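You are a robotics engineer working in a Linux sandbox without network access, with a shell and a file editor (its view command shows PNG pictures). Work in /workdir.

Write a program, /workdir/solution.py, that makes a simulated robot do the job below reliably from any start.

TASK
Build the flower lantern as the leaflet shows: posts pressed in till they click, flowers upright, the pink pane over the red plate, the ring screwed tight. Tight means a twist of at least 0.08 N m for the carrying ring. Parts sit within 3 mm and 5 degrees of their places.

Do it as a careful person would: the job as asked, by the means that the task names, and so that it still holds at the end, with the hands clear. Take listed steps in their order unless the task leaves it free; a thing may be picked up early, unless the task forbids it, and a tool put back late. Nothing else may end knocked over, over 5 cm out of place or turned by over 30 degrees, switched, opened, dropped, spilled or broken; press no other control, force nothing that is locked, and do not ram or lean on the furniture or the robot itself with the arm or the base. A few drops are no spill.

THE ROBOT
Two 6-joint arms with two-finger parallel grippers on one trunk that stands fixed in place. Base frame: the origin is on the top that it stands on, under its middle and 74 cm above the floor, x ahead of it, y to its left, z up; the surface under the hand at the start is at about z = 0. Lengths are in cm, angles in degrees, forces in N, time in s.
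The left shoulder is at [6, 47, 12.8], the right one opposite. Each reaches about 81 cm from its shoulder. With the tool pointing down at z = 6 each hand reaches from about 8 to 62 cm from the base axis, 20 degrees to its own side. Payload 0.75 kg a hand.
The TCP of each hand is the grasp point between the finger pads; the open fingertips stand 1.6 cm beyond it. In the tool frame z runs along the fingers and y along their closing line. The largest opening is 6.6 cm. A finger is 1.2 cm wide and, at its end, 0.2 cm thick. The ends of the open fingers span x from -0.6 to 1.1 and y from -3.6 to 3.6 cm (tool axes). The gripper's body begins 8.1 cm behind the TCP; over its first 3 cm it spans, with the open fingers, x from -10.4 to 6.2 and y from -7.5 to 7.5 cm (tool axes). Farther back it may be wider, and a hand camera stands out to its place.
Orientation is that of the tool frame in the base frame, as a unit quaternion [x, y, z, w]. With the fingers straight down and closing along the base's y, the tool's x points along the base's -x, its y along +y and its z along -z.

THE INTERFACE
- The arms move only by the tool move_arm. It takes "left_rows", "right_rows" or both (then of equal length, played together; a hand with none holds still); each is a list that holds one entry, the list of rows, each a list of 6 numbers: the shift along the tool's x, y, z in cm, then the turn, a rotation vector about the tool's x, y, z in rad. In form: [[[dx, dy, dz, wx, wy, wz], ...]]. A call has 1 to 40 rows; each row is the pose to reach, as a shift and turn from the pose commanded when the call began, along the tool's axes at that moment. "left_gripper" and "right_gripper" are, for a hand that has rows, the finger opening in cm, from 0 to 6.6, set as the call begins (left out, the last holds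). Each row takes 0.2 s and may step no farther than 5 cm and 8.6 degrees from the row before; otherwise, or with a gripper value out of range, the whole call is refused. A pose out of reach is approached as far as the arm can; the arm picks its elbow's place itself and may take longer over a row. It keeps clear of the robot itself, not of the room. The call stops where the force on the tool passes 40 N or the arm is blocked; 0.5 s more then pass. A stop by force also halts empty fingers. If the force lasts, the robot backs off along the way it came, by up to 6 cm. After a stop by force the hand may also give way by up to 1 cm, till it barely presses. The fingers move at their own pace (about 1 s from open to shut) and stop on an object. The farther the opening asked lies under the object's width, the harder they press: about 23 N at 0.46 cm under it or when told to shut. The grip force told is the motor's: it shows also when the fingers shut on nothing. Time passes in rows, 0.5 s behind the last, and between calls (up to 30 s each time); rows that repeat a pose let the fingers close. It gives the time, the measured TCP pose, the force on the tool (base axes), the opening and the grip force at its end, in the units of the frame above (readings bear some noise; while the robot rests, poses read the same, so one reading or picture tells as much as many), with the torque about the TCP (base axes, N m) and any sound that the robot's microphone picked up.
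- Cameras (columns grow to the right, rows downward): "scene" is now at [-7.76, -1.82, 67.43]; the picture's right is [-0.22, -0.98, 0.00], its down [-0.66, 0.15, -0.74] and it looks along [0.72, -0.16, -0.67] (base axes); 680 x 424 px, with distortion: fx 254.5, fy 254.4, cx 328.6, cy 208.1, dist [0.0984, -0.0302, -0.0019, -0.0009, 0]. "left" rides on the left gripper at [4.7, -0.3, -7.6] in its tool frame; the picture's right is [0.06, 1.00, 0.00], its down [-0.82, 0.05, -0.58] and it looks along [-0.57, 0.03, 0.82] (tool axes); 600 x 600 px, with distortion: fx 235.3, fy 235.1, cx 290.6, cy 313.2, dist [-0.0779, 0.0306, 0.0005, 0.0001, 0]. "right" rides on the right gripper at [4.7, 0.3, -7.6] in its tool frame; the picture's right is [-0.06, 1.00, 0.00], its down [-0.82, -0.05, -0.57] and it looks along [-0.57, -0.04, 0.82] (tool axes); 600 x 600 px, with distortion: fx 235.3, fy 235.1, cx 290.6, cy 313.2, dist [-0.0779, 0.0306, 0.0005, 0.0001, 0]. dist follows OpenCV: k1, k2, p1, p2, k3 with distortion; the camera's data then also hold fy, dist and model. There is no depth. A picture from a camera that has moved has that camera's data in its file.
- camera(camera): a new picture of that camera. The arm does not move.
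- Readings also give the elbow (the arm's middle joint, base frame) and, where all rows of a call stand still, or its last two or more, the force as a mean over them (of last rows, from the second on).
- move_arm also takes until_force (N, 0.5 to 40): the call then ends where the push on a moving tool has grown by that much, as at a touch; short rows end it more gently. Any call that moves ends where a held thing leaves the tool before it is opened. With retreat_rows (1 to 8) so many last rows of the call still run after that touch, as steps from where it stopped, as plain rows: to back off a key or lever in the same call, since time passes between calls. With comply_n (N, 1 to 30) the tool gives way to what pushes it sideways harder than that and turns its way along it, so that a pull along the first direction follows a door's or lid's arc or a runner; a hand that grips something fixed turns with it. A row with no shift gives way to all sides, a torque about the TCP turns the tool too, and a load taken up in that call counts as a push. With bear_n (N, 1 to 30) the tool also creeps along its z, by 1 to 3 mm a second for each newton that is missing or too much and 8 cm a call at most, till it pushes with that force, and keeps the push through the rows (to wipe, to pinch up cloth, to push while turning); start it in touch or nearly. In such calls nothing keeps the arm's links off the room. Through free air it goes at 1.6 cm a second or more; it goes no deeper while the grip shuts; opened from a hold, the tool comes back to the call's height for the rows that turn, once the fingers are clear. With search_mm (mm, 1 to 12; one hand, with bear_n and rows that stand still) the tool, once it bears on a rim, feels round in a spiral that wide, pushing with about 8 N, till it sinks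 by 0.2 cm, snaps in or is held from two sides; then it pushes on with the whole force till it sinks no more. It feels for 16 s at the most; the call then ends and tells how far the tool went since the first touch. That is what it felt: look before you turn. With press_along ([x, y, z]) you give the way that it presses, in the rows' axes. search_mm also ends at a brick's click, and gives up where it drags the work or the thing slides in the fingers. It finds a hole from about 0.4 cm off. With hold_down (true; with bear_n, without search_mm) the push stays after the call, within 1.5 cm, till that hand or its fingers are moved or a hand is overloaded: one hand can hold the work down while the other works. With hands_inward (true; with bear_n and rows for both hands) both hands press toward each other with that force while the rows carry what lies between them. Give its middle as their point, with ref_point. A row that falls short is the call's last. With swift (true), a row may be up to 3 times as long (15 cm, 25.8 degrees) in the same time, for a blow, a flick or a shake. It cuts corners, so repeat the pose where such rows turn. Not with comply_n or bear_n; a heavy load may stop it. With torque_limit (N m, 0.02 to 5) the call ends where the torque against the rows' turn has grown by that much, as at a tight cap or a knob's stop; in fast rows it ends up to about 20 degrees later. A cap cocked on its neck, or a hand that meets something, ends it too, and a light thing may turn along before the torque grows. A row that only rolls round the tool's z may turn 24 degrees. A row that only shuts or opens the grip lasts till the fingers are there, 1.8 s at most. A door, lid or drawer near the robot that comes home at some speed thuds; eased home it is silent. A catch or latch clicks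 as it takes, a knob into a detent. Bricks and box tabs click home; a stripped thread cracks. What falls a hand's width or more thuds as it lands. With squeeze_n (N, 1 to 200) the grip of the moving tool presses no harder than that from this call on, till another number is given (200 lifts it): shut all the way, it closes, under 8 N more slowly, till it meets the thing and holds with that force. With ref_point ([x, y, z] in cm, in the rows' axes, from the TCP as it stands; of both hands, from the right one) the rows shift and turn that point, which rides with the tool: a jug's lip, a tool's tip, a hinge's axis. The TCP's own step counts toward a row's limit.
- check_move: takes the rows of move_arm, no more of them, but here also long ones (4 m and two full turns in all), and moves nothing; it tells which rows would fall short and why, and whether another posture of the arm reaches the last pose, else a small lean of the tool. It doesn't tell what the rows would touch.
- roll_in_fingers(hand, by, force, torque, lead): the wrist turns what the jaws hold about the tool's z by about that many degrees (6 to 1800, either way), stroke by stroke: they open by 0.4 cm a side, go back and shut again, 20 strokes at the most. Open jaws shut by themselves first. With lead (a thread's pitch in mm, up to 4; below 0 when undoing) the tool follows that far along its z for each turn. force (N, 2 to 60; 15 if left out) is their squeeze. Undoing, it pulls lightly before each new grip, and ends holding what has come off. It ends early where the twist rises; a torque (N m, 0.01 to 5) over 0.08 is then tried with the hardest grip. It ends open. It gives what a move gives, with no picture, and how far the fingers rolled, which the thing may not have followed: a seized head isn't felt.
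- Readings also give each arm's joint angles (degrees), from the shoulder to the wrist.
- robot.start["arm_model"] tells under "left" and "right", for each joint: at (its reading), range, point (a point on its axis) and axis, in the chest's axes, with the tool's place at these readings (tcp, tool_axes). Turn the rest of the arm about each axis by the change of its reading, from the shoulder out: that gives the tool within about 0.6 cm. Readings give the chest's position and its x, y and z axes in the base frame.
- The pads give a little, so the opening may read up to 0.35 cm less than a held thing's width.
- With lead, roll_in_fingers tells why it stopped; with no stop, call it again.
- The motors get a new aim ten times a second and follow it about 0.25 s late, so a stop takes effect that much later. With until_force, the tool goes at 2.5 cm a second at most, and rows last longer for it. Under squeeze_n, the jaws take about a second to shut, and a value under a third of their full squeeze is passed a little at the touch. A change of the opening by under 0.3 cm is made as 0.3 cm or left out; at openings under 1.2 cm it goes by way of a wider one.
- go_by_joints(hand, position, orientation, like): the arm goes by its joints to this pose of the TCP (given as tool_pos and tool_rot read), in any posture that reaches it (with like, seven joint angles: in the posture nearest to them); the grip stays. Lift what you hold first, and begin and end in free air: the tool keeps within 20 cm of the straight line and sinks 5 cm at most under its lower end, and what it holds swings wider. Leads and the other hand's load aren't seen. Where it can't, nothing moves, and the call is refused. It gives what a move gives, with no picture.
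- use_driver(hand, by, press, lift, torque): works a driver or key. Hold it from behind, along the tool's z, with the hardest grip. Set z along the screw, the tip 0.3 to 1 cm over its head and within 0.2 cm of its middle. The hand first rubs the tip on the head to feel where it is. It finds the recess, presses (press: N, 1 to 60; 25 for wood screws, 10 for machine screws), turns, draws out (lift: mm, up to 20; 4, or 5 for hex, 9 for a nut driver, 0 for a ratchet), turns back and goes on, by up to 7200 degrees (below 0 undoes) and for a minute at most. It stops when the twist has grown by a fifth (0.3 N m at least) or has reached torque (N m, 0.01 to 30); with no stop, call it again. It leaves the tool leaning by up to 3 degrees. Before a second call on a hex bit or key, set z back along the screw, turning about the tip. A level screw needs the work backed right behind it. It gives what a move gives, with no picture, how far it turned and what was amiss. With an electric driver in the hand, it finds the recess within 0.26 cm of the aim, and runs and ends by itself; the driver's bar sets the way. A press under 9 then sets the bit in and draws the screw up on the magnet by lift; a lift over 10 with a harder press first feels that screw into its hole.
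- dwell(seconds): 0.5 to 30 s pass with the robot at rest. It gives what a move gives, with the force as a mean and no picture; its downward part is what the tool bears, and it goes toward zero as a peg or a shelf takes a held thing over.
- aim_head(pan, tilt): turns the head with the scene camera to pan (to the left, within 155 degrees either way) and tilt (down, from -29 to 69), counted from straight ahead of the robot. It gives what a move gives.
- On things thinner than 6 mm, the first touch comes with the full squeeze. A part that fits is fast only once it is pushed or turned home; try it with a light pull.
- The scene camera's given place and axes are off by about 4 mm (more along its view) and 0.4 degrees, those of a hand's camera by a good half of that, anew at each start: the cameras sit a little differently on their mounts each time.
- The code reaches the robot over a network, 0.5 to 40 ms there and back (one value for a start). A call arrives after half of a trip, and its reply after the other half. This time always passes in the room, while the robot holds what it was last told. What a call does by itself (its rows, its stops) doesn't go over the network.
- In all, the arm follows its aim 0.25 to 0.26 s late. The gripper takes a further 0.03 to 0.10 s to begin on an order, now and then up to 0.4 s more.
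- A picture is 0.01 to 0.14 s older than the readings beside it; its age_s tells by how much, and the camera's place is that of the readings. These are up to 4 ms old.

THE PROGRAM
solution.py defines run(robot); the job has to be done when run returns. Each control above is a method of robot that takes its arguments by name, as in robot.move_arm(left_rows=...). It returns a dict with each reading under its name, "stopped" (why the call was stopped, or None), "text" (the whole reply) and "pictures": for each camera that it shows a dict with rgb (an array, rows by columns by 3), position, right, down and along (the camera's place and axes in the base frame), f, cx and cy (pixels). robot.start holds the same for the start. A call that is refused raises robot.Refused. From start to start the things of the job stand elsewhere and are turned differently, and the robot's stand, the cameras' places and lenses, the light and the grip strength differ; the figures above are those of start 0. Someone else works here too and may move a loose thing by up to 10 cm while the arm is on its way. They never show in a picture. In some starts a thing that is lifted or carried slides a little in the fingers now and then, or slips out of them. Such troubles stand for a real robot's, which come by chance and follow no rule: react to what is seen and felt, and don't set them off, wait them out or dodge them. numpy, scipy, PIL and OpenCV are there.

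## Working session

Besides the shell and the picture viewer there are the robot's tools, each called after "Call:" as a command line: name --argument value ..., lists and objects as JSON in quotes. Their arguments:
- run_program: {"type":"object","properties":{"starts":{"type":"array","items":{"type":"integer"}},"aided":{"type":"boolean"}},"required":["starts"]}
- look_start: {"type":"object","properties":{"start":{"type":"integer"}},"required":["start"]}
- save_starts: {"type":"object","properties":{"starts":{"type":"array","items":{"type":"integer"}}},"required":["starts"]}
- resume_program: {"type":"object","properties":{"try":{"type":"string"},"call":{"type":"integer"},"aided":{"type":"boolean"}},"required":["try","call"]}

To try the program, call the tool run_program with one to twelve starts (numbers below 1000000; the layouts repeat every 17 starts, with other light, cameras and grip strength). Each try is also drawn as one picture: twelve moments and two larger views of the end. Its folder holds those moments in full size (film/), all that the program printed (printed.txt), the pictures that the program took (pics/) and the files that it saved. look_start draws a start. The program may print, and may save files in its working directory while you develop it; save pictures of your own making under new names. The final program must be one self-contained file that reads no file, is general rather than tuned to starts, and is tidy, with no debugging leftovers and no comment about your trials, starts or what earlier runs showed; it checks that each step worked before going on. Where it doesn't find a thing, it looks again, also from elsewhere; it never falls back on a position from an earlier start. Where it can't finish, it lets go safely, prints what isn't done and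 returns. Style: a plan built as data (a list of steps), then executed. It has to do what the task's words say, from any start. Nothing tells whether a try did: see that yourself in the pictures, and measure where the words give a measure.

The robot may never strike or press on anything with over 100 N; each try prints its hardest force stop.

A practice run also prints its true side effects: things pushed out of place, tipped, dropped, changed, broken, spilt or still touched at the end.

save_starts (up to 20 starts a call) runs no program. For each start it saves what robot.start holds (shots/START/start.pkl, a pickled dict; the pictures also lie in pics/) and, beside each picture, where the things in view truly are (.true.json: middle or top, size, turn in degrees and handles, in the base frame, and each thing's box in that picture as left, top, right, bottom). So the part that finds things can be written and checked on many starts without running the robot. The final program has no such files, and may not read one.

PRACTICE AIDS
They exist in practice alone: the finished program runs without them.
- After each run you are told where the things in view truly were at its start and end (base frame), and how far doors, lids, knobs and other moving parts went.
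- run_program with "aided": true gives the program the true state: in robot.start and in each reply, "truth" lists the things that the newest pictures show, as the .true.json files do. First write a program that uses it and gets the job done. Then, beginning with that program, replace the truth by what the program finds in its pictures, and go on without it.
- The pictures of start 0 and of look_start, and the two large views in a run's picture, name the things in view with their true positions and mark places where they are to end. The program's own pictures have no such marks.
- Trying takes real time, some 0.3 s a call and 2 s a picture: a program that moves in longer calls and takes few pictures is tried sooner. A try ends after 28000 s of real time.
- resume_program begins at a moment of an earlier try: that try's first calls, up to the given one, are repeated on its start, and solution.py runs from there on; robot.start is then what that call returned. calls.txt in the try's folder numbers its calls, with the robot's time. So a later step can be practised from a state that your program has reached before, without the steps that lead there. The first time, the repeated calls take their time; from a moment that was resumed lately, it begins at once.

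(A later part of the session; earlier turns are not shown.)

```bash
cd /workdir; python3 -c "
import pickle, json, glob
for i in range(17):
    s=pickle.load(open(f'shots/{i}/start.pkl','rb'))
    th={}
    for c in ['scene','left','right']:
        for t in json.load(open(f'shots/{i}/pics/000_{c}.true.json'))['things']:
            th[(t['name'],tuple(t['centre']))]=t
    print('== start',i,s['left_tool_pos'],s['right_tool_pos'],s['head pan, tilt'],s['pictures']['scene']['position'], s['pictures']['scene']['f'], s['pictures']['left']['f'],s['chest position'])
    for k,t in sorted(th.items()):
        print('   ',t['name'],t['centre'],t['size'],t['yaw'],t['tilt'],t['foot_top_z'], {a:b for a,b in t.items() if a not in ('name','centre','size','yaw','tilt','foot_top_z','box')} or '')
"
```

```text
== start 0 [34.58, 6.36, 21.76] [36.36, -29.5, 24.29] [-12.5, 42.2] [-7.76 -1.82 67.43] 254.5 235.3 [-0.01, -0.01, 12.81]
    blue flower pane [41.5, 21.2, 6.5] [8.4, 0.4, 11.2] 86.0 2 [0.9, 12.1] 
    carrying ring [39.6, 33.3, 3.1] [3.6, 1.8, 4.3] 86.0 0 [0.9, 5.2] 
    flower lantern leaflet [17.5, -8.7, 13.3] [42.0, 19.3, 26.5] 90.0 0 [0.0, 26.5] 
    green flower pane [35.1, 21.6, 6.5] [8.4, 0.4, 11.2] 86.0 2 [0.9, 12.1] 
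    grooved corner post [37.5, -43.0, 7.5] [1.8, 1.8, 12.7] 86.0 0 [1.1, 13.8] 
    grooved corner post [37.9, -37.4, 7.5] [1.8, 1.8, 12.7] 86.0 0 [1.1, 13.8] 
    grooved corner post [38.4, -31.9, 7.5] [1.8, 1.8, 12.7] 86.0 0 [1.1, 13.8] 
    grooved corner post [38.8, -26.3, 7.5] [1.8, 1.8, 12.7] 86.0 0 [1.1, 13.8] 
    lantern base [42.7, -1.8, 1.2] [13.6, 13.8, 2.4] 169.0 0 [0.0, 2.4] 
    lantern roof [49.1, -38.2, 4.3] [13.6, 13.6, 6.7] 85.0 0 [0.9, 7.6] 
    pane rack board [45.2, 26.0, 1.4] [24.0, 28.0, 2.7] 86.0 0 [0.0, 2.7] 
    pink flower pane [47.9, 20.8, 6.5] [8.4, 0.4, 11.2] 86.0 2 [0.9, 12.1] 
    post rack board [47.1, -35.3, 1.2] [24.0, 28.0, 2.3] 86.0 0 [0.0, 2.3] 
    yellow flower pane [54.3, 20.4, 6.5] [8.4, 0.4, 11.2] 86.0 2 [0.9, 12.1] 
== start 1 [34.13, 8.7, 21.73] [27.8, -21.86, 31.08] [0.4, 44.1] [-7.710e+00  6.000e-02  6.716e+01] 277.4 235.3 [-0.01, -0.0, 12.79]
    blue flower pane [44.8, 18.8, 6.5] [8.4, 0.4, 11.2] 95.0 2 [0.9, 12.1] 
    carrying ring [41.1, 30.5, 3.1] [3.6, 1.8, 4.3] 95.0 0 [0.9, 5.2] 
    flameless votive light [34.9, 32.1, 3.4] [3.8, 3.8, 5.0] 145.0 0 [0.9, 5.9] 
    flower lantern leaflet [19.0, -5.2, 13.3] [42.0, 19.3, 26.5] 89.0 0 [0.0, 26.5] 
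    green flower pane [38.5, 18.2, 6.5] [8.4, 0.4, 11.2] 95.0 2 [0.9, 12.1] 
    grooved corner post [37.2, -41.4, 7.5] [1.8, 1.8, 12.7] 90.0 0 [1.1, 13.8] 
    grooved corner post [37.2, -35.8, 7.5] [1.8, 1.8, 12.7] 90.0 0 [1.1, 13.8] 
    grooved corner post [37.2, -30.2, 7.5] [1.8, 1.8, 12.7] 90.0 0 [1.1, 13.8] 
    grooved corner post [37.2, -24.6, 7.5] [1.8, 1.8, 12.7] 90.0 0 [1.1, 13.8] 
    lantern base [43.1, -5.1, 1.2] [13.6, 13.8, 2.4] -74.0 0 [0.0, 2.4] 
    lantern roof [50.7, -38.2, 4.3] [13.6, 13.6, 6.7] 64.0 0 [0.9, 7.6] 
    pane rack board [47.7, 24.1, 1.4] [24.0, 28.0, 2.7] 95.0 0 [0.0, 2.7] 
    pink flower pane [51.2, 19.5, 6.5] [8.4, 0.4, 11.2] 95.0 2 [0.9, 12.1] 
    post rack board [46.2, -33.0, 1.2] [24.0, 28.0, 2.3] 90.0 0 [0.0, 2.3] 
    yellow flower pane [57.6, 20.1, 6.5] [8.4, 0.4, 11.2] 95.0 2 [0.9, 12.1] 
== start 2 [33.89, 9.65, 21.77] [40.84, -30.49, 21.88] [-3.9, 46.4] [-7.91 -0.54 66.82] 327.4 235.3 [-0.0, 0.0, 12.8]
    blue flower pane [43.1, 19.8, 6.5] [8.4, 0.4, 11.2] 88.0 2 [0.9, 12.1] 
    carrying ring [40.8, 31.9, 3.1] [3.6, 1.8, 4.3] 88.0 0 [0.9, 5.2] 
    flameless votive light [50.6, 36.3, 3.4] [3.8, 3.8, 5.0] 19.0 0 [0.9, 5.9] 
    flower lantern leaflet [18.3, -8.8, 13.3] [42.0, 19.3, 26.5] 92.0 0 [0.0, 26.5] 
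    green flower pane [36.7, 20.0, 6.5] [8.4, 0.4, 11.2] 88.0 2 [0.9, 12.1] 
    grooved corner post [36.9, -41.0, 7.5] [1.8, 1.8, 12.7] 89.0 0 [1.1, 13.8] 
    grooved corner post [37.0, -35.4, 7.5] [1.8, 1.8, 12.7] 89.0 0 [1.1, 13.8] 
    grooved corner post [37.1, -29.8, 7.5] [1.8, 1.8, 12.7] 89.0 0 [1.1, 13.8] 
    grooved corner post [37.2, -24.2, 7.5] [1.8, 1.8, 12.7] 89.0 0 [1.1, 13.8] 
    lantern base [40.7, -3.2, 1.2] [13.6, 13.8, 2.4] -141.0 0 [0.0, 2.4] 
    lantern roof [48.1, -30.9, 4.3] [13.6, 13.6, 6.7] -22.0 0 [0.9, 7.6] 
    pane rack board [46.6, 24.7, 1.4] [24.0, 28.0, 2.7] 88.0 0 [0.0, 2.7] 
    pink flower pane [49.5, 19.6, 6.5] [8.4, 0.4, 11.2] 88.0 2 [0.9, 12.1] 
    post rack board [46.0, -32.7, 1.2] [24.0, 28.0, 2.3] 89.0 0 [0.0, 2.3] 
    yellow flower pane [55.9, 19.4, 6.5] [8.4, 0.4, 11.2] 88.0 2 [0.9, 12.1] 
== start 3 [38.0, 64.08, 20.89] [32.16, -26.69, 25.81] [-11.6, 50.7] [-8.44 -1.54 66.22] 309.8 235.3 [0.0, 0.0, 12.78]
    blue flower pane [44.8, 20.2, 6.5] [8.4, 0.4, 11.2] 94.0 2 [0.9, 12.1] 
    carrying ring [41.0, 33.3, 1.6] [3.6, 1.8, 4.3] 106.0 100 [0.1, 3.0] 
    flameless votive light [51.0, 6.2, 2.5] [3.8, 3.8, 5.0] 46.0 0 [0.0, 5.0] 
    flower lantern leaflet [19.4, -7.8, 13.3] [42.0, 19.3, 26.5] 96.0 0 [0.0, 26.5] 
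    green flower pane [38.4, 19.8, 6.5] [8.4, 0.4, 11.2] 94.0 2 [0.9, 12.1] 
    grooved corner post [39.4, -26.0, 7.5] [1.8, 1.8, 12.7] 92.0 0 [1.1, 13.8] 
    grooved corner post [39.6, -31.6, 7.5] [1.8, 1.8, 12.7] 92.0 0 [1.1, 13.8] 
    grooved corner post [39.8, -37.2, 7.5] [1.8, 1.8, 12.7] 92.0 0 [1.1, 13.8] 
    grooved corner post [40.0, -42.8, 7.5] [1.8, 1.8, 12.7] 92.0 0 [1.1, 13.8] 
    lantern base [46.5, -8.8, 1.2] [13.6, 13.8, 2.4] -46.0 0 [0.0, 2.4] 
    lantern roof [50.8, -36.6, 4.3] [13.6, 13.6, 6.7] -173.0 0 [0.9, 7.6] 
    pink flower pane [51.1, 20.7, 6.5] [8.4, 0.4, 11.2] 94.0 2 [0.9, 12.1] 
    post rack board [48.7, -34.1, 1.2] [24.0, 28.0, 2.3] 92.0 0 [0.0, 2.3] 
    yellow flower pane [57.5, 21.1, 6.5] [8.4, 0.4, 11.2] 94.0 2 [0.9, 12.1] 
== start 4 [34.44, 7.3, 21.73] [32.5, -26.27, 26.86] [0.0, 59.2] [-9.18  0.   65.15] 267.9 235.3 [-0.01, -0.02, 12.79]
    blue flower pane [41.0, 21.3, 6.5] [8.4, 0.4, 11.2] 91.0 2 [0.9, 12.1] 
    carrying ring [44.1, 33.5, 1.5] [3.6, 1.8, 4.3] -60.0 101 [0.2, 2.9] 
    flameless votive light [57.9, 17.6, 3.4] [3.8, 3.8, 5.0] -86.0 0 [0.9, 5.9] 
    flower lantern leaflet [15.9, 0.2, 13.3] [42.0, 19.3, 26.5] 90.0 0 [0.0, 26.5] 
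    green flower pane [34.6, 21.2, 6.5] [8.4, 0.4, 11.2] 91.0 2 [0.9, 12.1] 
    grooved corner post [36.8, -41.9, 7.5] [1.8, 1.8, 12.7] 79.0 0 [1.1, 13.8] 
    grooved corner post [37.8, -36.4, 7.5] [1.8, 1.8, 12.7] 79.0 0 [1.1, 13.8] 
    grooved corner post [38.9, -30.9, 7.5] [1.8, 1.8, 12.7] 79.0 0 [1.1, 13.8] 
    grooved corner post [40.0, -25.4, 7.5] [1.8, 1.8, 12.7] 79.0 0 [1.1, 13.8] 
    lantern base [40.5, -6.8, 1.2] [13.6, 13.8, 2.4] -151.0 0 [0.0, 2.4] 
    lantern roof [49.5, -35.1, 4.3] [13.6, 13.6, 6.7] -126.0 0 [0.9, 7.6] 
    pane rack board [44.3, 26.4, 1.4] [24.0, 28.0, 2.7] 91.0 0 [0.0, 2.7] 
    pink flower pane [47.4, 21.4, 6.5] [8.4, 0.4, 11.2] 91.0 2 [0.9, 12.1] 
    post rack board [47.2, -35.4, 1.2] [24.0, 28.0, 2.3] 79.0 0 [0.0, 2.3] 
    yellow flower pane [53.8, 21.6, 6.5] [8.4, 0.4, 11.2] 91.0 2 [0.9, 12.1] 
== start 5 [35.11, 3.27, 21.69] [33.69, -24.54, 21.96] [-4.1, 45.5] [-7.84 -0.58 66.95] 284.4 235.3 [0.01, 0.0, 12.8]
    blue flower pane [44.3, 20.0, 6.5] [8.4, 0.4, 11.2] 92.0 2 [0.9, 12.1] 
    carrying ring [43.9, 34.3, 1.5] [3.6, 1.8, 4.3] -151.0 101 [0.2, 2.9] 
    flameless votive light [31.4, 35.4, 3.0] [3.8, 3.8, 5.0] 44.0 20 [-0.3, 6.2] 
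    flower lantern leaflet [17.8, -2.9, 13.3] [42.0, 19.3, 26.5] 90.0 0 [0.0, 26.5] 
    green flower pane [37.9, 19.8, 6.5] [8.4, 0.4, 11.2] 92.0 2 [0.9, 12.1] 
    grooved corner post [37.5, -42.4, 7.5] [1.8, 1.8, 12.7] 90.0 0 [1.1, 13.8] 
    grooved corner post [37.5, -36.8, 7.5] [1.8, 1.8, 12.7] 90.0 0 [1.1, 13.8] 
    grooved corner post [37.5, -31.2, 7.5] [1.8, 1.8, 12.7] 90.0 0 [1.1, 13.8] 
    grooved corner post [37.5, -25.6, 7.5] [1.8, 1.8, 12.7] 90.0 0 [1.1, 13.8] 
    lantern base [40.3, -5.8, 1.2] [13.6, 13.8, 2.4] 127.0 0 [0.0, 2.4] 
    lantern roof [51.5, -35.9, 4.3] [13.6, 13.6, 6.7] -46.0 0 [0.9, 7.6] 
    pane rack board [47.5, 25.1, 1.4] [24.0, 28.0, 2.7] 92.0 0 [0.0, 2.7] 
    pink flower pane [50.7, 20.2, 6.5] [8.4, 0.4, 11.2] 92.0 2 [0.9, 12.1] 
    post rack board [46.5, -34.0, 1.2] [24.0, 28.0, 2.3] 90.0 0 [0.0, 2.3] 
    yellow flower pane [57.1, 20.4, 6.5] [8.4, 0.4, 11.2] 92.0 2 [0.9, 12.1] 
== start 6 [34.41, 7.53, 21.73] [31.42, -27.65, 32.11] [-2.0, 49.0] [-8.14 -0.27 66.45] 311.5 235.3 [-0.02, -0.0, 12.79]
    blue flower pane [42.1, 18.2, 6.5] [8.4, 0.4, 11.2] 102.0 2 [0.9, 12.1] 
    carrying ring [41.4, 32.0, 1.5] [3.6, 1.8, 4.3] 14.0 101 [0.2, 2.9] 
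    flameless votive light [60.8, -1.7, 2.5] [3.8, 3.8, 5.0] 91.0 0 [0.0, 5.0] 
    flower lantern leaflet [16.2, -8.0, 13.3] [42.0, 19.3, 26.5] 90.0 0 [0.0, 26.5] 
    green flower pane [35.8, 16.8, 6.5] [8.4, 0.4, 11.2] 102.0 2 [0.9, 12.1] 
    grooved corner post [37.2, -41.5, 7.5] [1.8, 1.8, 12.7] 82.0 0 [1.1, 13.8] 
    grooved corner post [38.1, -36.0, 7.5] [1.8, 1.8, 12.7] 82.0 0 [1.1, 13.8] 
    grooved corner post [38.9, -30.4, 7.5] [1.8, 1.8, 12.7] 82.0 0 [1.1, 13.8] 
    grooved corner post [39.7, -24.9, 7.5] [1.8, 1.8, 12.7] 82.0 0 [1.1, 13.8] 
    lantern base [46.5, -7.1, 1.2] [13.6, 13.8, 2.4] 165.0 0 [0.0, 2.4] 
    lantern roof [49.4, -36.7, 4.3] [13.6, 13.6, 6.7] 61.0 0 [0.9, 7.6] 
    pane rack board [44.3, 23.8, 1.4] [24.0, 28.0, 2.7] 102.0 0 [0.0, 2.7] 
    pink flower pane [48.3, 19.5, 6.5] [8.4, 0.4, 11.2] 102.0 2 [0.9, 12.1] 
    post rack board [47.4, -34.5, 1.2] [24.0, 28.0, 2.3] 82.0 0 [0.0, 2.3] 
    yellow flower pane [54.6, 20.8, 6.5] [8.4, 0.4, 11.2] 102.0 2 [0.9, 12.1] 
== start 7 [36.79, 66.25, 20.56] [29.81, -18.87, 28.04] [1.3, 57.5] [-8.99  0.16 65.35] 323.3 235.3 [0.01, -0.0, 12.8]
    blue flower pane [43.1, 19.0, 6.5] [8.4, 0.4, 11.2] 90.0 2 [0.9, 12.1] 
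    carrying ring [51.0, 31.5, 1.5] [3.6, 1.8, 4.3] -114.0 101 [0.2, 2.9] 
    flameless votive light [46.8, 45.3, 2.5] [3.8, 3.8, 5.0] 129.0 0 [0.0, 5.0] 
    flower lantern leaflet [18.3, -2.3, 13.3] [42.0, 19.3, 26.5] 85.0 0 [0.0, 26.5] 
    green flower pane [36.7, 19.0, 6.5] [8.4, 0.4, 11.2] 90.0 2 [0.9, 12.1] 
    grooved corner post [37.3, -40.9, 7.5] [1.8, 1.8, 12.7] 87.0 0 [1.1, 13.8] 
    grooved corner post [37.6, -35.3, 7.5] [1.8, 1.8, 12.7] 87.0 0 [1.1, 13.8] 
    grooved corner post [38.0, -29.7, 7.5] [1.8, 1.8, 12.7] 87.0 0 [1.1, 13.8] 
    grooved corner post [38.3, -24.1, 7.5] [1.8, 1.8, 12.7] 87.0 0 [1.1, 13.8] 
    lantern base [49.9, -3.7, 1.2] [13.6, 13.8, 2.4] -155.0 0 [0.0, 2.4] 
    lantern roof [52.5, -29.8, 4.3] [13.6, 13.6, 6.7] -180.0 0 [0.9, 7.6] 
    pink flower pane [49.5, 19.0, 6.5] [8.4, 0.4, 11.2] 90.0 2 [0.9, 12.1] 
    post rack board [46.8, -33.0, 1.2] [24.0, 28.0, 2.3] 87.0 0 [0.0, 2.3] 
    yellow flower pane [55.9, 19.0, 6.5] [8.4, 0.4, 11.2] 90.0 2 [0.9, 12.1] 
== start 8 [34.33, 8.04, 21.76] [35.04, -22.5, 21.86] [-14.5, 49.9] [-8.46 -1.94 66.33] 284.0 235.3 [-0.02, -0.0, 12.82]
    blue flower pane [44.0, 21.1, 6.5] [8.4, 0.4, 11.2] 97.0 2 [0.9, 12.1] 
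    carrying ring [38.8, 35.4, 1.5] [3.6, 1.8, 4.3] 93.0 101 [0.2, 2.9] 
    flameless votive light [44.4, 6.1, 2.5] [3.8, 3.8, 5.0] 8.0 0 [0.0, 5.0] 
    flower lantern leaflet [16.4, -5.4, 13.3] [42.0, 19.3, 26.5] 87.0 0 [0.0, 26.5] 
    green flower pane [37.6, 20.3, 6.5] [8.4, 0.4, 11.2] 97.0 2 [0.9, 12.1] 
    grooved corner post [38.5, -42.8, 7.5] [1.8, 1.8, 12.7] 88.0 0 [1.1, 13.8] 
    grooved corner post [38.6, -37.2, 7.5] [1.8, 1.8, 12.7] 88.0 0 [1.1, 13.8] 
    grooved corner post [38.8, -31.6, 7.5] [1.8, 1.8, 12.7] 88.0 0 [1.1, 13.8] 
    grooved corner post [39.0, -26.0, 7.5] [1.8, 1.8, 12.7] 88.0 0 [1.1, 13.8] 
    lantern base [42.8, -7.3, 1.2] [13.6, 13.8, 2.4] -11.0 0 [0.0, 2.4] 
    lantern roof [51.2, -32.2, 4.3] [13.6, 13.6, 6.7] -85.0 0 [0.9, 7.6] 
    pane rack board [46.7, 26.5, 1.4] [24.0, 28.0, 2.7] 97.0 0 [0.0, 2.7] 
    pink flower pane [50.3, 21.9, 6.5] [8.4, 0.4, 11.2] 97.0 2 [0.9, 12.1] 
    post rack board [47.7, -34.6, 1.2] [24.0, 28.0, 2.3] 88.0 0 [0.0, 2.3] 
    yellow flower pane [56.7, 22.7, 6.5] [8.4, 0.4, 11.2] 97.0 2 [0.9, 12.1] 
== start 9 [34.67, 6.1, 21.74] [36.83, -31.31, 21.94] [-16.8, 45.3] [-8.15 -2.36 66.98] 266.8 235.3 [0.01, -0.0, 12.81]
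    blue flower pane [43.1, 19.0, 6.5] [8.4, 0.4, 11.2] 90.0 2 [0.9, 12.1] 
    carrying ring [48.3, 33.2, 1.5] [3.6, 1.8, 4.3] -23.0 101 [0.2, 2.9] 
    flameless votive light [31.5, 1.4, 2.5] [3.8, 3.8, 5.0] 178.0 0 [0.0, 5.0] 
    flower lantern leaflet [16.8, -8.1, 13.3] [42.0, 19.3, 26.5] 91.0 0 [0.0, 26.5] 
    green flower pane [36.7, 19.0, 6.5] [8.4, 0.4, 11.2] 90.0 2 [0.9, 12.1] 
    grooved corner post [36.9, -25.2, 7.5] [1.8, 1.8, 12.7] 92.0 0 [1.1, 13.8] 
    grooved corner post [37.0, -30.8, 7.5] [1.8, 1.8, 12.7] 92.0 0 [1.1, 13.8] 
    grooved corner post [37.2, -36.4, 7.5] [1.8, 1.8, 12.7] 92.0 0 [1.1, 13.8] 
    grooved corner post [37.3, -42.0, 7.5] [1.8, 1.8, 12.7] 92.0 0 [1.1, 13.8] 
    lantern base [49.6, -4.9, 1.2] [13.6, 13.8, 2.4] 61.0 0 [0.0, 2.4] 
    lantern roof [50.0, -39.0, 4.3] [13.6, 13.6, 6.7] 25.0 0 [0.9, 7.6] 
    pane rack board [46.5, 24.0, 1.4] [24.0, 28.0, 2.7] 90.0 0 [0.0, 2.7] 
    pink flower pane [49.5, 19.0, 6.5] [8.4, 0.4, 11.2] 90.0 2 [0.9, 12.1] 
    post rack board [46.1, -33.3, 1.2] [24.0, 28.0, 2.3] 92.0 0 [0.0, 2.3] 
    yellow flower pane [55.9, 19.0, 6.5] [8.4, 0.4, 11.2] 90.0 2 [0.9, 12.1] 
== start 10 [34.74, 5.5, 21.7] [30.52, -17.63, 24.54] [-3.4, 56.4] [-8.88 -0.42 65.48] 270.3 235.3 [-0.0, 0.0, 12.8]
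    blue flower pane [44.5, 19.9, 6.5] [8.4, 0.4, 11.2] 97.0 2 [0.9, 12.1] 
    carrying ring [40.4, 31.4, 3.1] [3.6, 1.8, 4.3] 97.0 0 [0.9, 5.2] 
    flameless votive light [31.8, 25.0, 3.0] [3.8, 3.8, 5.0] 71.0 28 [-0.4, 6.5] 
    flower lantern leaflet [18.3, -5.2, 13.3] [42.0, 19.3, 26.5] 86.0 0 [0.0, 26.5] 
    green flower pane [38.1, 19.1, 6.5] [8.4, 0.4, 11.2] 97.0 2 [0.9, 12.1] 
    grooved corner post [36.8, -42.7, 7.5] [1.8, 1.8, 12.7] 88.0 0 [1.1, 13.8] 
    grooved corner post [37.1, -37.2, 7.5] [1.8, 1.8, 12.7] 88.0 0 [1.1, 13.8] 
    grooved corner post [37.3, -31.6, 7.5] [1.8, 1.8, 12.7] 88.0 0 [1.1, 13.8] 
    grooved corner post [37.5, -26.0, 7.5] [1.8, 1.8, 12.7] 88.0 0 [1.1, 13.8] 
    lantern base [49.6, -2.1, 1.2] [13.6, 13.8, 2.4] -115.0 0 [0.0, 2.4] 
    lantern roof [52.1, -29.3, 4.3] [13.6, 13.6, 6.7] 66.0 0 [0.9, 7.6] 
    pane rack board [47.2, 25.3, 1.4] [24.0, 28.0, 2.7] 97.0 0 [0.0, 2.7] 
    pink flower pane [50.8, 20.7, 6.5] [8.4, 0.4, 11.2] 97.0 2 [0.9, 12.1] 
    post rack board [46.2, -34.7, 1.2] [24.0, 28.0, 2.3] 88.0 0 [0.0, 2.3] 
    yellow flower pane [57.2, 21.4, 6.5] [8.4, 0.4, 11.2] 97.0 2 [0.9, 12.1] 
== start 11 [28.6, 3.97, 26.96] [29.07, -20.22, 30.37] [-10.2, 49.3] [-8.28 -1.39 66.4 ] 323.6 235.3 [0.0, -0.0, 12.8]
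    blue flower pane [41.8, 19.8, 6.5] [8.4, 0.4, 11.2] 94.0 2 [0.9, 12.1] 
    carrying ring [42.0, 33.4, 1.5] [3.6, 1.8, 4.3] -33.0 101 [0.2, 2.9] 
    flameless votive light [61.0, 16.3, 3.0] [3.8, 3.8, 5.0] 16.0 23 [-0.2, 6.2] 
    flower lantern leaflet [17.0, -6.9, 13.3] [42.0, 19.3, 26.5] 93.0 0 [0.0, 26.5] 
    green flower pane [35.4, 19.3, 6.5] [8.4, 0.4, 11.2] 94.0 2 [0.9, 12.1] 
    grooved corner post [38.4, -41.3, 7.5] [1.8, 1.8, 12.7] 86.0 0 [1.1, 13.8] 
    grooved corner post [38.8, -35.7, 7.5] [1.8, 1.8, 12.7] 86.0 0 [1.1, 13.8] 
    grooved corner post [39.2, -30.1, 7.5] [1.8, 1.8, 12.7] 86.0 0 [1.1, 13.8] 
    grooved corner post [39.6, -24.5, 7.5] [1.8, 1.8, 12.7] 86.0 0 [1.1, 13.8] 
    lantern base [44.0, -6.7, 1.2] [13.6, 13.8, 2.4] -171.0 0 [0.0, 2.4] 
    lantern roof [51.8, -29.8, 4.3] [13.6, 13.6, 6.7] 118.0 0 [0.9, 7.6] 
    pane rack board [44.9, 25.0, 1.4] [24.0, 28.0, 2.7] 94.0 0 [0.0, 2.7] 
    pink flower pane [48.2, 20.2, 6.5] [8.4, 0.4, 11.2] 94.0 2 [0.9, 12.1] 
    post rack board [48.0, -33.6, 1.2] [24.0, 28.0, 2.3] 86.0 0 [0.0, 2.3] 
    yellow flower pane [54.6, 20.6, 6.5] [8.4, 0.4, 11.2] 94.0 2 [0.9, 12.1] 
== start 12 [34.69, 6.15, 21.72] [29.41, -19.67, 31.08] [-5.0, 47.4] [-8.02 -0.7  66.68] 292.4 235.3 [0.0, -0.0, 12.8]
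    blue flower pane [43.8, 18.7, 6.5] [8.4, 0.4, 11.2] 94.0 2 [0.9, 12.1] 
    carrying ring [47.9, 31.0, 1.5] [3.6, 1.8, 4.3] 94.0 101 [0.2, 2.9] 
    flameless votive light [33.7, 40.5, 2.5] [3.8, 3.8, 5.0] -109.0 0 [0.0, 5.0] 
    flower lantern leaflet [16.9, -8.8, 13.3] [42.0, 19.3, 26.5] 89.0 0 [0.0, 26.5] 
    green flower pane [37.4, 18.3, 6.5] [8.4, 0.4, 11.2] 94.0 2 [0.9, 12.1] 
    grooved corner post [36.5, -42.2, 7.5] [1.8, 1.8, 12.7] 83.0 0 [1.1, 13.8] 
    grooved corner post [37.2, -36.7, 7.5] [1.8, 1.8, 12.7] 83.0 0 [1.1, 13.8] 
    grooved corner post [37.9, -31.1, 7.5] [1.8, 1.8, 12.7] 83.0 0 [1.1, 13.8] 
    grooved corner post [38.6, -25.6, 7.5] [1.8, 1.8, 12.7] 83.0 0 [1.1, 13.8] 
    lantern base [48.9, -9.8, 1.2] [13.6, 13.8, 2.4] -115.0 0 [0.0, 2.4] 
    lantern roof [51.5, -37.5, 4.3] [13.6, 13.6, 6.7] 108.0 0 [0.9, 7.6] 
    pane rack board [46.8, 24.0, 1.4] [24.0, 28.0, 2.7] 94.0 0 [0.0, 2.7] 
    pink flower pane [50.2, 19.2, 6.5] [8.4, 0.4, 11.2] 94.0 2 [0.9, 12.1] 
    post rack board [46.5, -35.1, 1.2] [24.0, 28.0, 2.3] 83.0 0 [0.0, 2.3] 
    yellow flower pane [56.5, 19.7, 6.5] [8.4, 0.4, 11.2] 94.0 2 [0.9, 12.1] 
== start 13 [33.47, 10.95, 21.83] [29.58, -19.28, 29.74] [-0.1, 53.1] [-8.52 -0.   65.91] 281.8 235.3 [0.01, -0.0, 12.82]
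    blue flower pane [42.0, 20.2, 6.5] [8.4, 0.4, 11.2] 88.0 2 [0.9, 12.1] 
    carrying ring [50.3, 33.8, 1.5] [3.6, 1.8, 4.3] 144.0 101 [0.2, 2.9] 
    flameless votive light [36.8, 5.2, 2.5] [3.8, 3.8, 5.0] 87.0 0 [0.0, 5.0] 
    flower lantern leaflet [19.8, -10.4, 13.3] [42.0, 19.3, 26.5] 86.0 0 [0.0, 26.5] 
    green flower pane [35.6, 20.4, 6.5] [8.4, 0.4, 11.2] 88.0 2 [0.9, 12.1] 
    grooved corner post [39.9, -40.9, 7.5] [1.8, 1.8, 12.7] 88.0 0 [1.1, 13.8] 
    grooved corner post [40.1, -35.3, 7.5] [1.8, 1.8, 12.7] 88.0 0 [1.1, 13.8] 
    grooved corner post [40.3, -29.7, 7.5] [1.8, 1.8, 12.7] 88.0 0 [1.1, 13.8] 
    grooved corner post [40.5, -24.1, 7.5] [1.8, 1.8, 12.7] 88.0 0 [1.1, 13.8] 
    lantern base [50.2, -1.0, 1.2] [13.6, 13.8, 2.4] 42.0 0 [0.0, 2.4] 
    lantern roof [51.0, -28.9, 4.3] [13.6, 13.6, 6.7] 14.0 0 [0.9, 7.6] 
    pane rack board [45.5, 25.1, 1.4] [24.0, 28.0, 2.7] 88.0 0 [0.0, 2.7] 
    pink flower pane [48.4, 20.0, 6.5] [8.4, 0.4, 11.2] 88.0 2 [0.9, 12.1] 
    post rack board [49.2, -32.8, 1.2] [24.0, 28.0, 2.3] 88.0 0 [0.0, 2.3] 
    yellow flower pane [54.8, 19.9, 6.5] [8.4, 0.4, 11.2] 88.0 2 [0.9, 12.1] 
== start 14 [34.21, 8.31, 21.8] [32.97, -25.68, 25.86] [-4.5, 51.2] [-8.36 -0.59 66.15] 268.8 235.3 [0.0, 0.0, 12.81]
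    blue flower pane [43.1, 19.0, 6.5] [8.4, 0.4, 11.2] 90.0 2 [0.9, 12.1] 
    carrying ring [42.9, 33.5, 1.5] [3.6, 1.8, 4.3] -154.0 101 [0.2, 2.9] 
    flameless votive light [44.6, 42.5, 2.5] [3.8, 3.8, 5.0] -89.0 0 [0.0, 5.0] 
    flower lantern leaflet [19.0, 0.2, 13.3] [42.0, 19.3, 26.5] 93.0 0 [0.0, 26.5] 
    green flower pane [36.7, 19.0, 6.5] [8.4, 0.4, 11.2] 90.0 2 [0.9, 12.1] 
    grooved corner post [36.7, -42.6, 7.5] [1.8, 1.8, 12.7] 81.0 0 [1.1, 13.8] 
    grooved corner post [37.5, -37.0, 7.5] [1.8, 1.8, 12.7] 81.0 0 [1.1, 13.8] 
    grooved corner post [38.3, -31.5, 7.5] [1.8, 1.8, 12.7] 81.0 0 [1.1, 13.8] 
    grooved corner post [39.2, -26.0, 7.5] [1.8, 1.8, 12.7] 81.0 0 [1.1, 13.8] 
    lantern base [40.1, -4.5, 1.2] [13.6, 13.8, 2.4] 83.0 0 [0.0, 2.4] 
    lantern roof [49.7, -34.1, 4.3] [13.6, 13.6, 6.7] -106.0 0 [0.9, 7.6] 
    pane rack board [46.5, 24.0, 1.4] [24.0, 28.0, 2.7] 90.0 0 [0.0, 2.7] 
    pink flower pane [49.5, 19.0, 6.5] [8.4, 0.4, 11.2] 90.0 2 [0.9, 12.1] 
    post rack board [46.8, -35.6, 1.2] [24.0, 28.0, 2.3] 81.0 0 [0.0, 2.3] 
    yellow flower pane [55.9, 19.0, 6.5] [8.4, 0.4, 11.2] 90.0 2 [0.9, 12.1] 
== start 15 [34.07, 8.9, 21.77] [34.93, -22.8, 21.91] [-5.0, 53.0] [-8.54 -0.65 65.91] 268.2 235.3 [0.01, 0.0, 12.8]
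    blue flower pane [43.6, 18.2, 6.5] [8.4, 0.4, 11.2] 93.0 2 [0.9, 12.1] 
    carrying ring [44.4, 31.7, 1.5] [3.6, 1.8, 4.3] -140.0 101 [0.2, 2.9] 
    flameless votive light [36.0, 31.6, 3.4] [3.8, 3.8, 5.0] 76.0 0 [0.9, 5.9] 
    flower lantern leaflet [18.1, -1.4, 13.3] [42.0, 19.3, 26.5] 88.0 0 [0.0, 26.5] 
    green flower pane [37.2, 17.9, 6.5] [8.4, 0.4, 11.2] 93.0 2 [0.9, 12.1] 
    grooved corner post [36.9, -40.8, 7.5] [1.8, 1.8, 12.7] 89.0 0 [1.1, 13.8] 
    grooved corner post [37.0, -35.2, 7.5] [1.8, 1.8, 12.7] 89.0 0 [1.1, 13.8] 
    grooved corner post [37.0, -29.6, 7.5] [1.8, 1.8, 12.7] 89.0 0 [1.1, 13.8] 
    grooved corner post [37.1, -24.0, 7.5] [1.8, 1.8, 12.7] 89.0 0 [1.1, 13.8] 
    lantern base [49.1, -7.7, 1.2] [13.6, 13.8, 2.4] -101.0 0 [0.0, 2.4] 
    lantern roof [51.4, -28.7, 4.3] [13.6, 13.6, 6.7] 179.0 0 [0.9, 7.6] 
    pane rack board [46.7, 23.4, 1.4] [24.0, 28.0, 2.7] 93.0 0 [0.0, 2.7] 
    pink flower pane [50.0, 18.5, 6.5] [8.4, 0.4, 11.2] 93.0 2 [0.9, 12.1] 
    post rack board [46.0, -32.5, 1.2] [24.0, 28.0, 2.3] 89.0 0 [0.0, 2.3] 
    yellow flower pane [56.4, 18.8, 6.5] [8.4, 0.4, 11.2] 93.0 2 [0.9, 12.1] 
== start 16 [34.54, 7.0, 21.74] [34.86, -23.01, 24.02] [-3.3, 45.5] [-7.84 -0.47 66.94] 269.8 235.3 [-0.0, -0.01, 12.79]
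    blue flower pane [44.3, 19.4, 6.5] [8.4, 0.4, 11.2] 89.0 2 [0.9, 12.1] 
    carrying ring [44.5, 31.7, 1.5] [3.6, 1.8, 4.3] 146.0 101 [0.2, 2.9] 
    flameless votive light [61.7, -7.2, 2.5] [3.8, 3.8, 5.0] -110.0 0 [0.0, 5.0] 
    flower lantern leaflet [17.2, -0.7, 13.3] [42.0, 19.3, 26.5] 87.0 0 [0.0, 26.5] 
    green flower pane [37.9, 19.5, 6.5] [8.4, 0.4, 11.2] 89.0 2 [0.9, 12.1] 
    grooved corner post [37.6, -41.4, 7.5] [1.8, 1.8, 12.7] 86.0 0 [1.1, 13.8] 
    grooved corner post [38.1, -35.8, 7.5] [1.8, 1.8, 12.7] 86.0 0 [1.1, 13.8] 
    grooved corner post [38.5, -30.2, 7.5] [1.8, 1.8, 12.7] 86.0 0 [1.1, 13.8] 
    grooved corner post [38.9, -24.6, 7.5] [1.8, 1.8, 12.7] 86.0 0 [1.1, 13.8] 
    lantern base [43.2, -3.8, 1.2] [13.6, 13.8, 2.4] -45.0 0 [0.0, 2.4] 
    lantern roof [52.2, -34.1, 4.3] [13.6, 13.6, 6.7] 86.0 0 [0.9, 7.6] 
    pane rack board [47.8, 24.4, 1.4] [24.0, 28.0, 2.7] 89.0 0 [0.0, 2.7] 
    pink flower pane [50.7, 19.4, 6.5] [8.4, 0.4, 11.2] 89.0 2 [0.9, 12.1] 
    post rack board [47.2, -33.7, 1.2] [24.0, 28.0, 2.3] 86.0 0 [0.0, 2.3] 
    yellow flower pane [57.1, 19.3, 6.5] [8.4, 0.4, 11.2] 89.0 2 [0.9, 12.1] 
```

```bash
cd /workdir; mkdir -p v; python3 -c "
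import cv2, numpy as np
ims=[cv2.imread(f'shots/{i}/pics/000_scene.png') for i in range(17)]
ims.append(ims[0]*0)
for k in range(3):
    sub=ims[k*6:k*6+6]
    cv2.imwrite(f'v/scenes{k}.png',np.vstack([np.hstack(sub[j:j+2]) for j in (0,2,4)]))
"
```

```text
(no output)
```

View /workdir/v/scenes0.png

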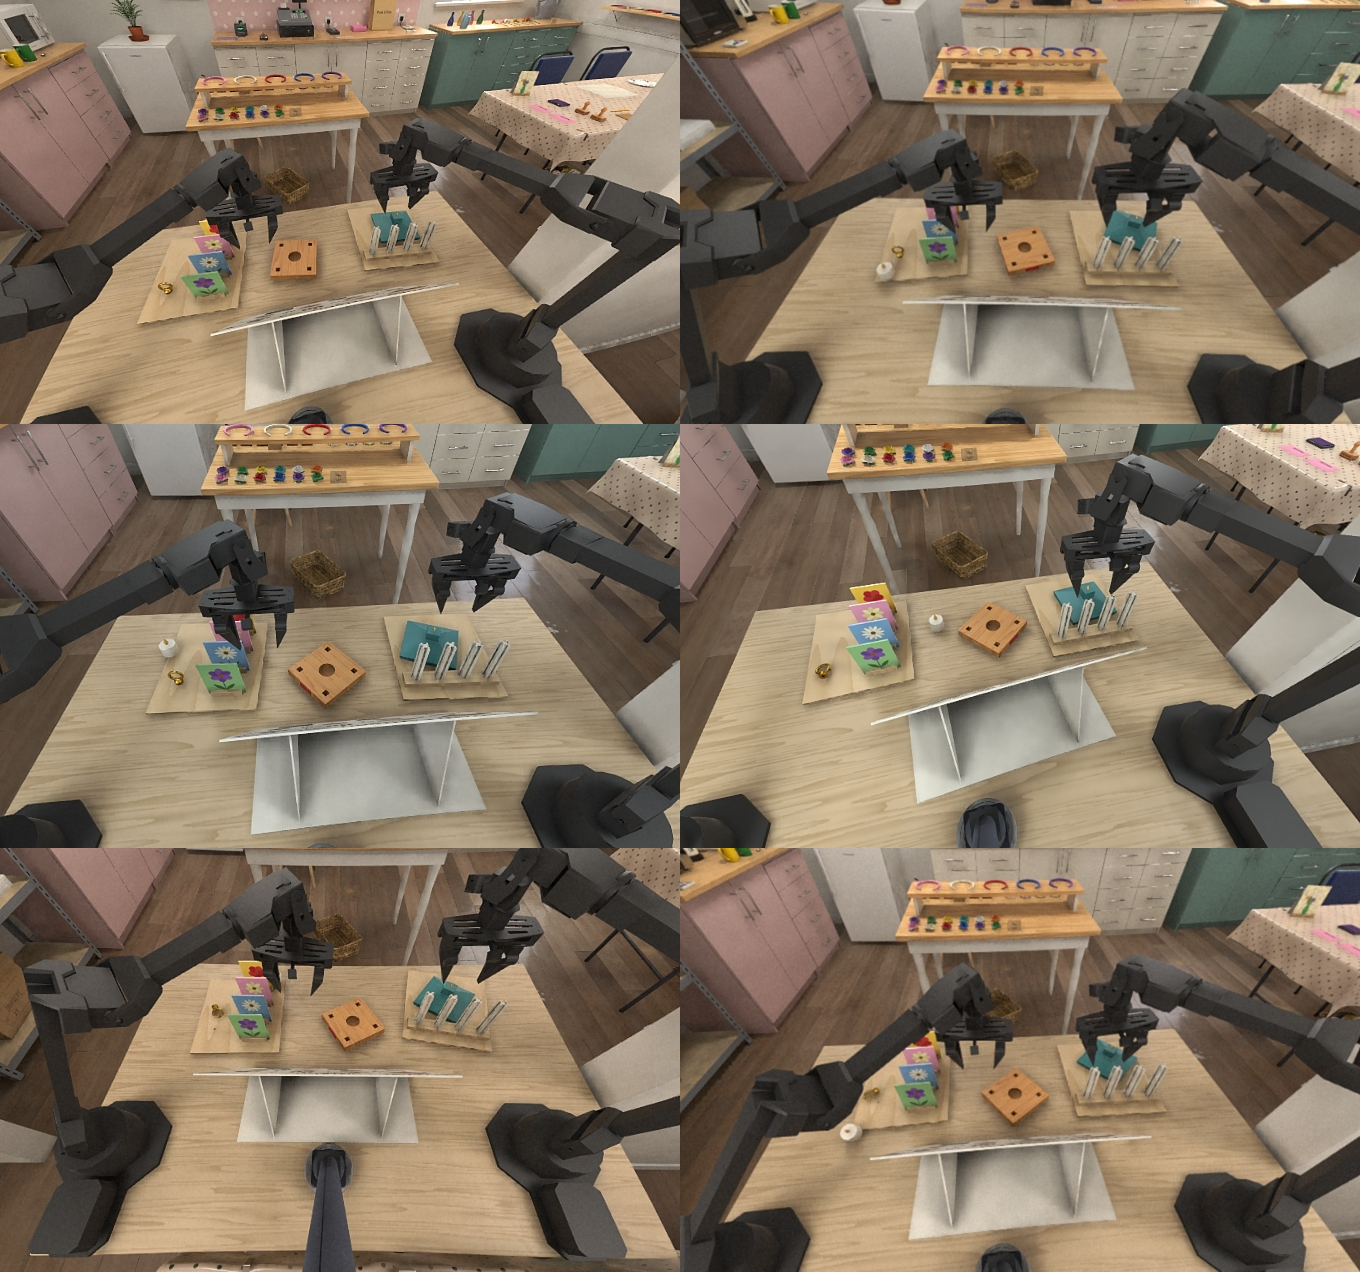

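Call:
look_start --start 3

```text
clock: 0.0
left_tool_pos: [38.0, 64.08, 20.89]
left_tool_rot: [-0.002, 1.0, -0.006, -0.013]
left_contact_force: [-1.0, 0.0, 0.0]
left_wrist_torque: [0.01, -0.04, 0.02]
left_finger_gap: 6.6
left_finger_force: 0.2
left_joint angles: [-28.1, 1.8, 0.0, 91.5, -0.1, 88.3, -27.9]
left_elbow: [12.1, 50.2, 42.58]
right_tool_pos: [32.16, -26.69, 25.81]
right_tool_rot: [-0.001, 1.0, -0.005, -0.005]
right_contact_force: [0.4, -0.1, 0.0]
right_wrist_torque: [0.01, 0.02, -0.01]
right_finger_gap: 6.6
right_finger_force: 0.2
right_joint angles: [37.9, -4.6, 0.0, 89.7, -0.1, 95.8, 37.7]
right_elbow: [8.8, -44.81, 43.2]
chest position: [0.0, 0.0, 12.78]
chest axes: [[1.0, -0.0004, 0.0], [0.0004, 1.0, 0.0], [0.0, 0.0, 1.0]]
head pan, tilt: [-11.6, 50.7]
pictures: runs/002_start3/pics/000_scene.png, runs/002_start3/pics/000_right.png, runs/002_start3/pics/000_left.png
```

View /workdir/runs/002_start3/pics/000_scene.png

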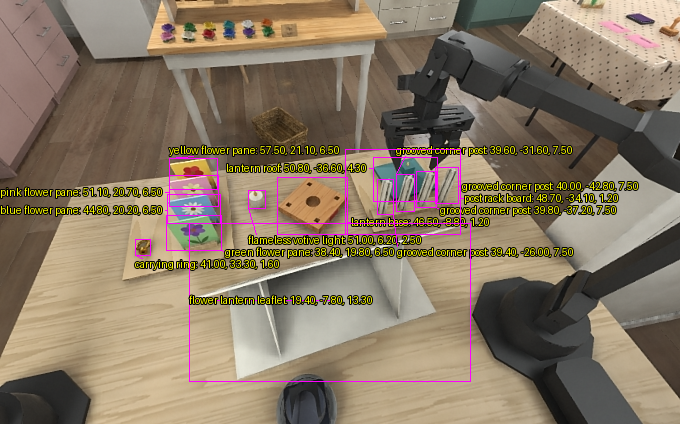

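```bash
cd /workdir; ls -R runs | head -30; python3 -c "
import cv2, numpy as np
ims=[cv2.imread(f'shots/{i}/pics/000_{c}.png') for i,c in [(1,'left'),(1,'right'),(11,'left'),(11,'right')]]
cv2.imwrite(f'v/h0.png',np.vstack([np.hstack(ims[j:j+2]) for j in (0,2)]))
"
```

```text
runs:
002_start3

runs/002_start3:
pics

runs/002_start3/pics:
000_left.json
000_left.png
000_right.json
000_right.png
000_scene.json
000_scene.png
```

View /workdir/v/h0.png

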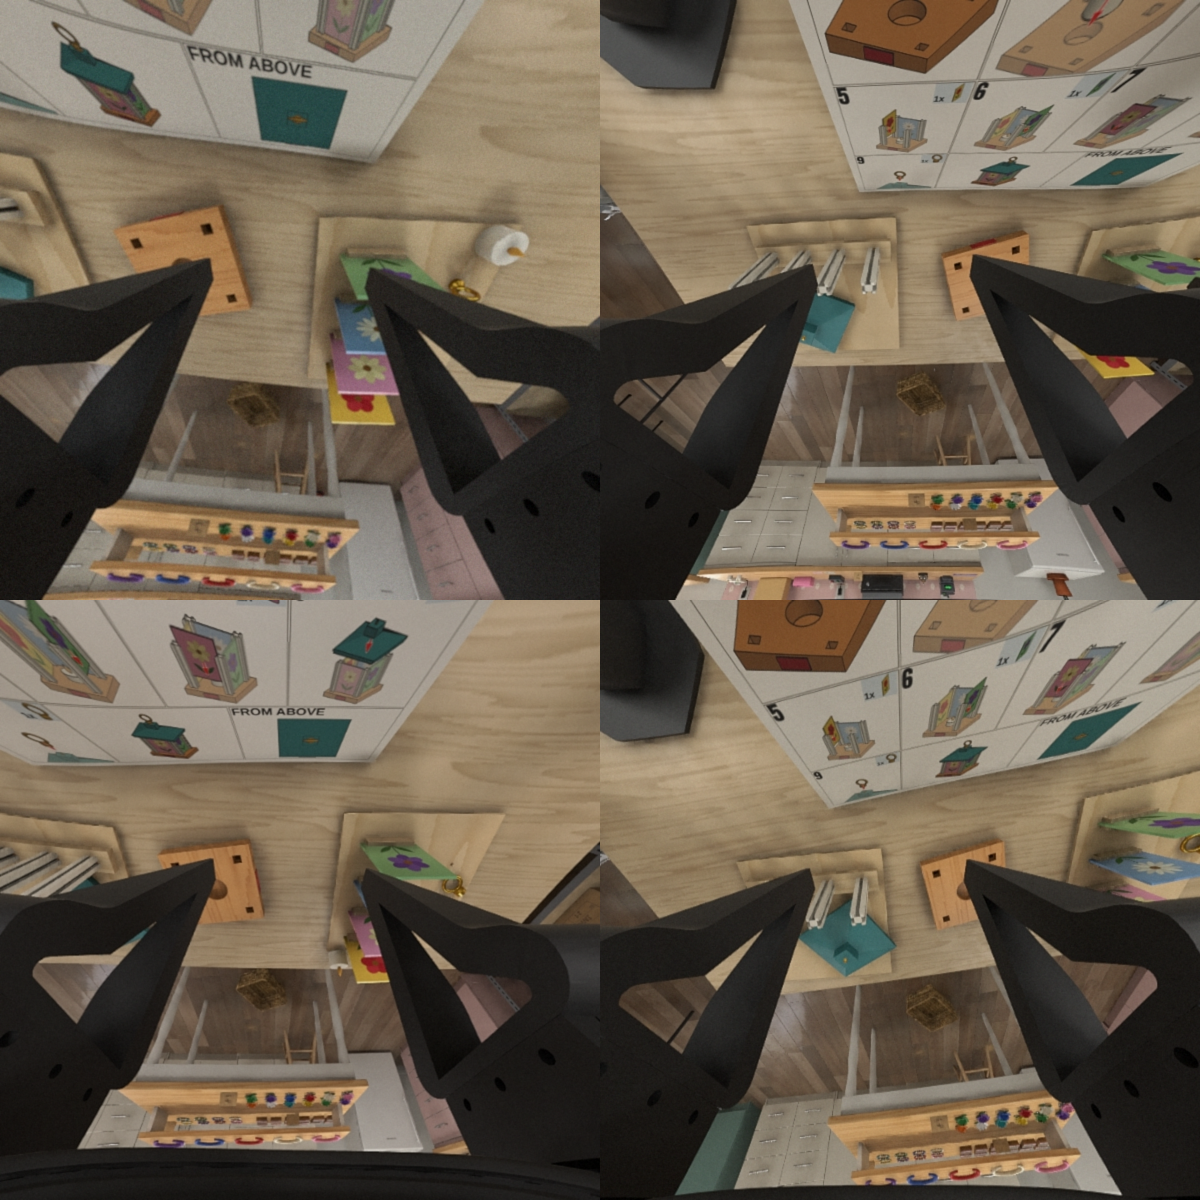

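```bash
mkdir -p /workdir/dev && cd /workdir/dev && cat > kin.py <<'EOF'
import numpy as np, time
from scipy.spatial.transform import Rotation as Rot

def rotv(v): return Rot.from_rotvec(np.asarray(v, float)).as_matrix()
def Rx(d): return rotv([np.radians(d), 0, 0])
def Ry(d): return rotv([0, np.radians(d), 0])
def Rz(d): return rotv([0, 0, np.radians(d)])
def logR(R): return Rot.from_matrix(R).as_rotvec()
def pose(R, p):
    T = np.eye(4); T[:3, :3] = R; T[:3, 3] = p; return T
def inv(T):
    R = T[:3, :3].T
    return pose(R, -R @ T[:3, 3])
DOWN = np.diag([-1., 1, -1])
SIDE = {'left': 1, 'right': -1}
def shoulder(h): return np.array([6., 47. * SIDE[h], 12.8])

def fk(h, q):
    s = -SIDE[h]
    R = Rz(s * q[0]) @ Ry(q[1])
    e = shoulder(h) + R @ [6, 0, 30]
    R = R @ Ry(q[3])
    w = e + R @ [0, 0, 30]
    R = R @ Rz(s * q[4]) @ Ry(q[5]) @ Rz(s * q[6])
    return pose(R, w + R @ [0, 0, 20])

def ik(h, T):
    """Joint angles, elbow up and wrist not flipped; None if out of reach."""
    s = -SIDE[h]
    w = T[:3, 3] - 20 * T[:3, 2] - shoulder(h)
    a = np.degrees(np.arctan2(w[1], w[0])); r = np.hypot(w[0], w[1]); d = np.hypot(r, w[2])
    L1, L2 = np.hypot(6, 30), 30.
    c = (d * d - L1 * L1 - L2 * L2) / (2 * L1 * L2)
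    if c > 1: return None
    bend = np.arccos(c)
    up = np.arctan2(r, w[2]) - np.arctan2(L2 * np.sin(bend), L1 + L2 * np.cos(bend))
    q1 = np.degrees(up) - 11.31; q3 = np.degrees(bend) + 11.31
    M = (Rz(a) @ Ry(q1 + q3)).T @ T[:3, :3]
    q5 = np.degrees(np.arccos(np.clip(M[2, 2], -1, 1)))
    q4 = np.degrees(np.arctan2(M[1, 2], M[0, 2])); q6 = np.degrees(np.arctan2(M[2, 1], -M[2, 0]))
    return np.array([s * a, q1, 0, q3, s * q4, q5, s * q6])

def tool_R(heading, tilt=0., roll=0.):
    """Fingers lean by tilt from straight down toward heading; roll about the fingers."""
    return Rz(heading) @ Ry(-tilt) @ DOWN @ Rz(roll)

def read_pose(r, h):
    return pose(Rot.from_quat(r[h + '_tool_rot']).as_matrix(), r[h + '_tool_pos'])
EOF
cat > t.py <<'EOF'
from kin import *
import pickle
np.set_printoptions(precision=2, suppress=True)
for i in (0,3,11):
  s=pickle.load(open(f'../shots/{i}/start.pkl','rb'))
  for h in ('left','right'):
    q=s[h+'_joint angles']; T=read_pose(s,h); F=fk(h,q)
    print(h,q,ik(h,T),F[:3,3]-T[:3,3],np.degrees(logR(F[:3,:3].T@T[:3,:3])))
    m=s['arm_model'][h]
    print('   ',np.array(m['axis'])[[4,6]], F[:3,2])
for p,hd,tl,rl in [((42,-15,25),180,40,0),((42,-15,25),180,40,180),((42,-20,22),170,30,0),((45,-15,25),0,-20,0),((40,-15,25),0,-40,0),((40,-15,25),0,-30,0),((38,-12,22),0,0,150),((40,-15,22),0,0,-150)]:
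    print(p,hd,tl,rl,ik('right',pose(tool_R(hd,tl,rl),p)))
EOF
python3 t.py
```

```text
left [54.8, 31.4, 0.0, 46.2, 0.2, 103.4, 54.4] [ 54.82  31.32   0.    46.28   0.17 103.37  54.51] [ 0.01 -0.01 -0.03] [ 0.02 -0.05 -0.1 ]
    [[-0.56  0.8  -0.21]
 [ 0.01 -0.01  1.  ]] [-0.01  0.01 -1.  ]
right [30.0, -1.1, 0.0, 88.6, 0.0, 93.3, 29.9] [30.02 -1.28  0.   88.68 -0.11 93.33 29.9 ] [ 0.05  0.06 -0.07] [ 0.06 -0.12 -0.01]
    [[ 0.87  0.5   0.04]
 [-0.01 -0.01 -1.  ]] [-0.01 -0.01 -1.  ]
left [-28.1, 1.8, 0.0, 91.5, -0.1, 88.3, -27.9] [-28.04   1.71   0.    91.58  -0.09  88.34 -27.81] [ 0.03  0.06 -0.01] [ 0.02  0.03 -0.03]
    [[-0.88 -0.47  0.06]
 [ 0.03  0.01  1.  ]] [-0.03 -0.01 -1.  ]
right [37.9, -4.6, 0.0, 89.7, -0.1, 95.8, 37.7] [37.89 -4.72  0.   89.71 -0.1  95.81 37.76] [ 0.02  0.03 -0.06] [-0.06 -0.08  0.08]
    [[ 0.79  0.61  0.09]
 [-0.01 -0.01 -1.  ]] [-0.01 -0.01 -1.  ]
left [62.3, 34.1, 0.0, 31.0, 0.0, 115.9, 62.0] [ 62.3   34.02   0.    31.04  -0.03 115.96  61.95] [ 0.01 -0.04 -0.05] [-0.03 -0.01  0.04]
    [[-0.42  0.8  -0.42]
 [ 0.01 -0.02  1.  ]] [-0.01  0.02 -1.  ]
right [49.3, 1.4, 0.0, 73.8, -0.1, 105.7, 49.2] [ 49.31   1.22   0.    73.9   -0.11 105.7   49.17] [ 0.05  0.05 -0.06] [-0.06 -0.06 -0.04]
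    [[ 0.63  0.73  0.26]
 [-0.01 -0.01 -1.  ]] [-0.01 -0.01 -1.  ]
(42, -15, 25) 180 40 0 None
(42, -15, 25) 180 40 180 None
(42, -20, 22) 170 30 0 [  28.86   37.54    0.     40.17   22.34  124.39 -132.03]
(45, -15, 25) 0 -20 0 None
(40, -15, 25) 0 -40 0 None
(40, -15, 25) 0 -30 0 None
(38, -12, 22) 0 0 150 [  47.56   24.1     0.     57.72    0.     98.18 -162.44]
(40, -15, 22) 0 0 -150 [  43.26   22.27    0.     60.63    0.     97.11 -106.74]
```

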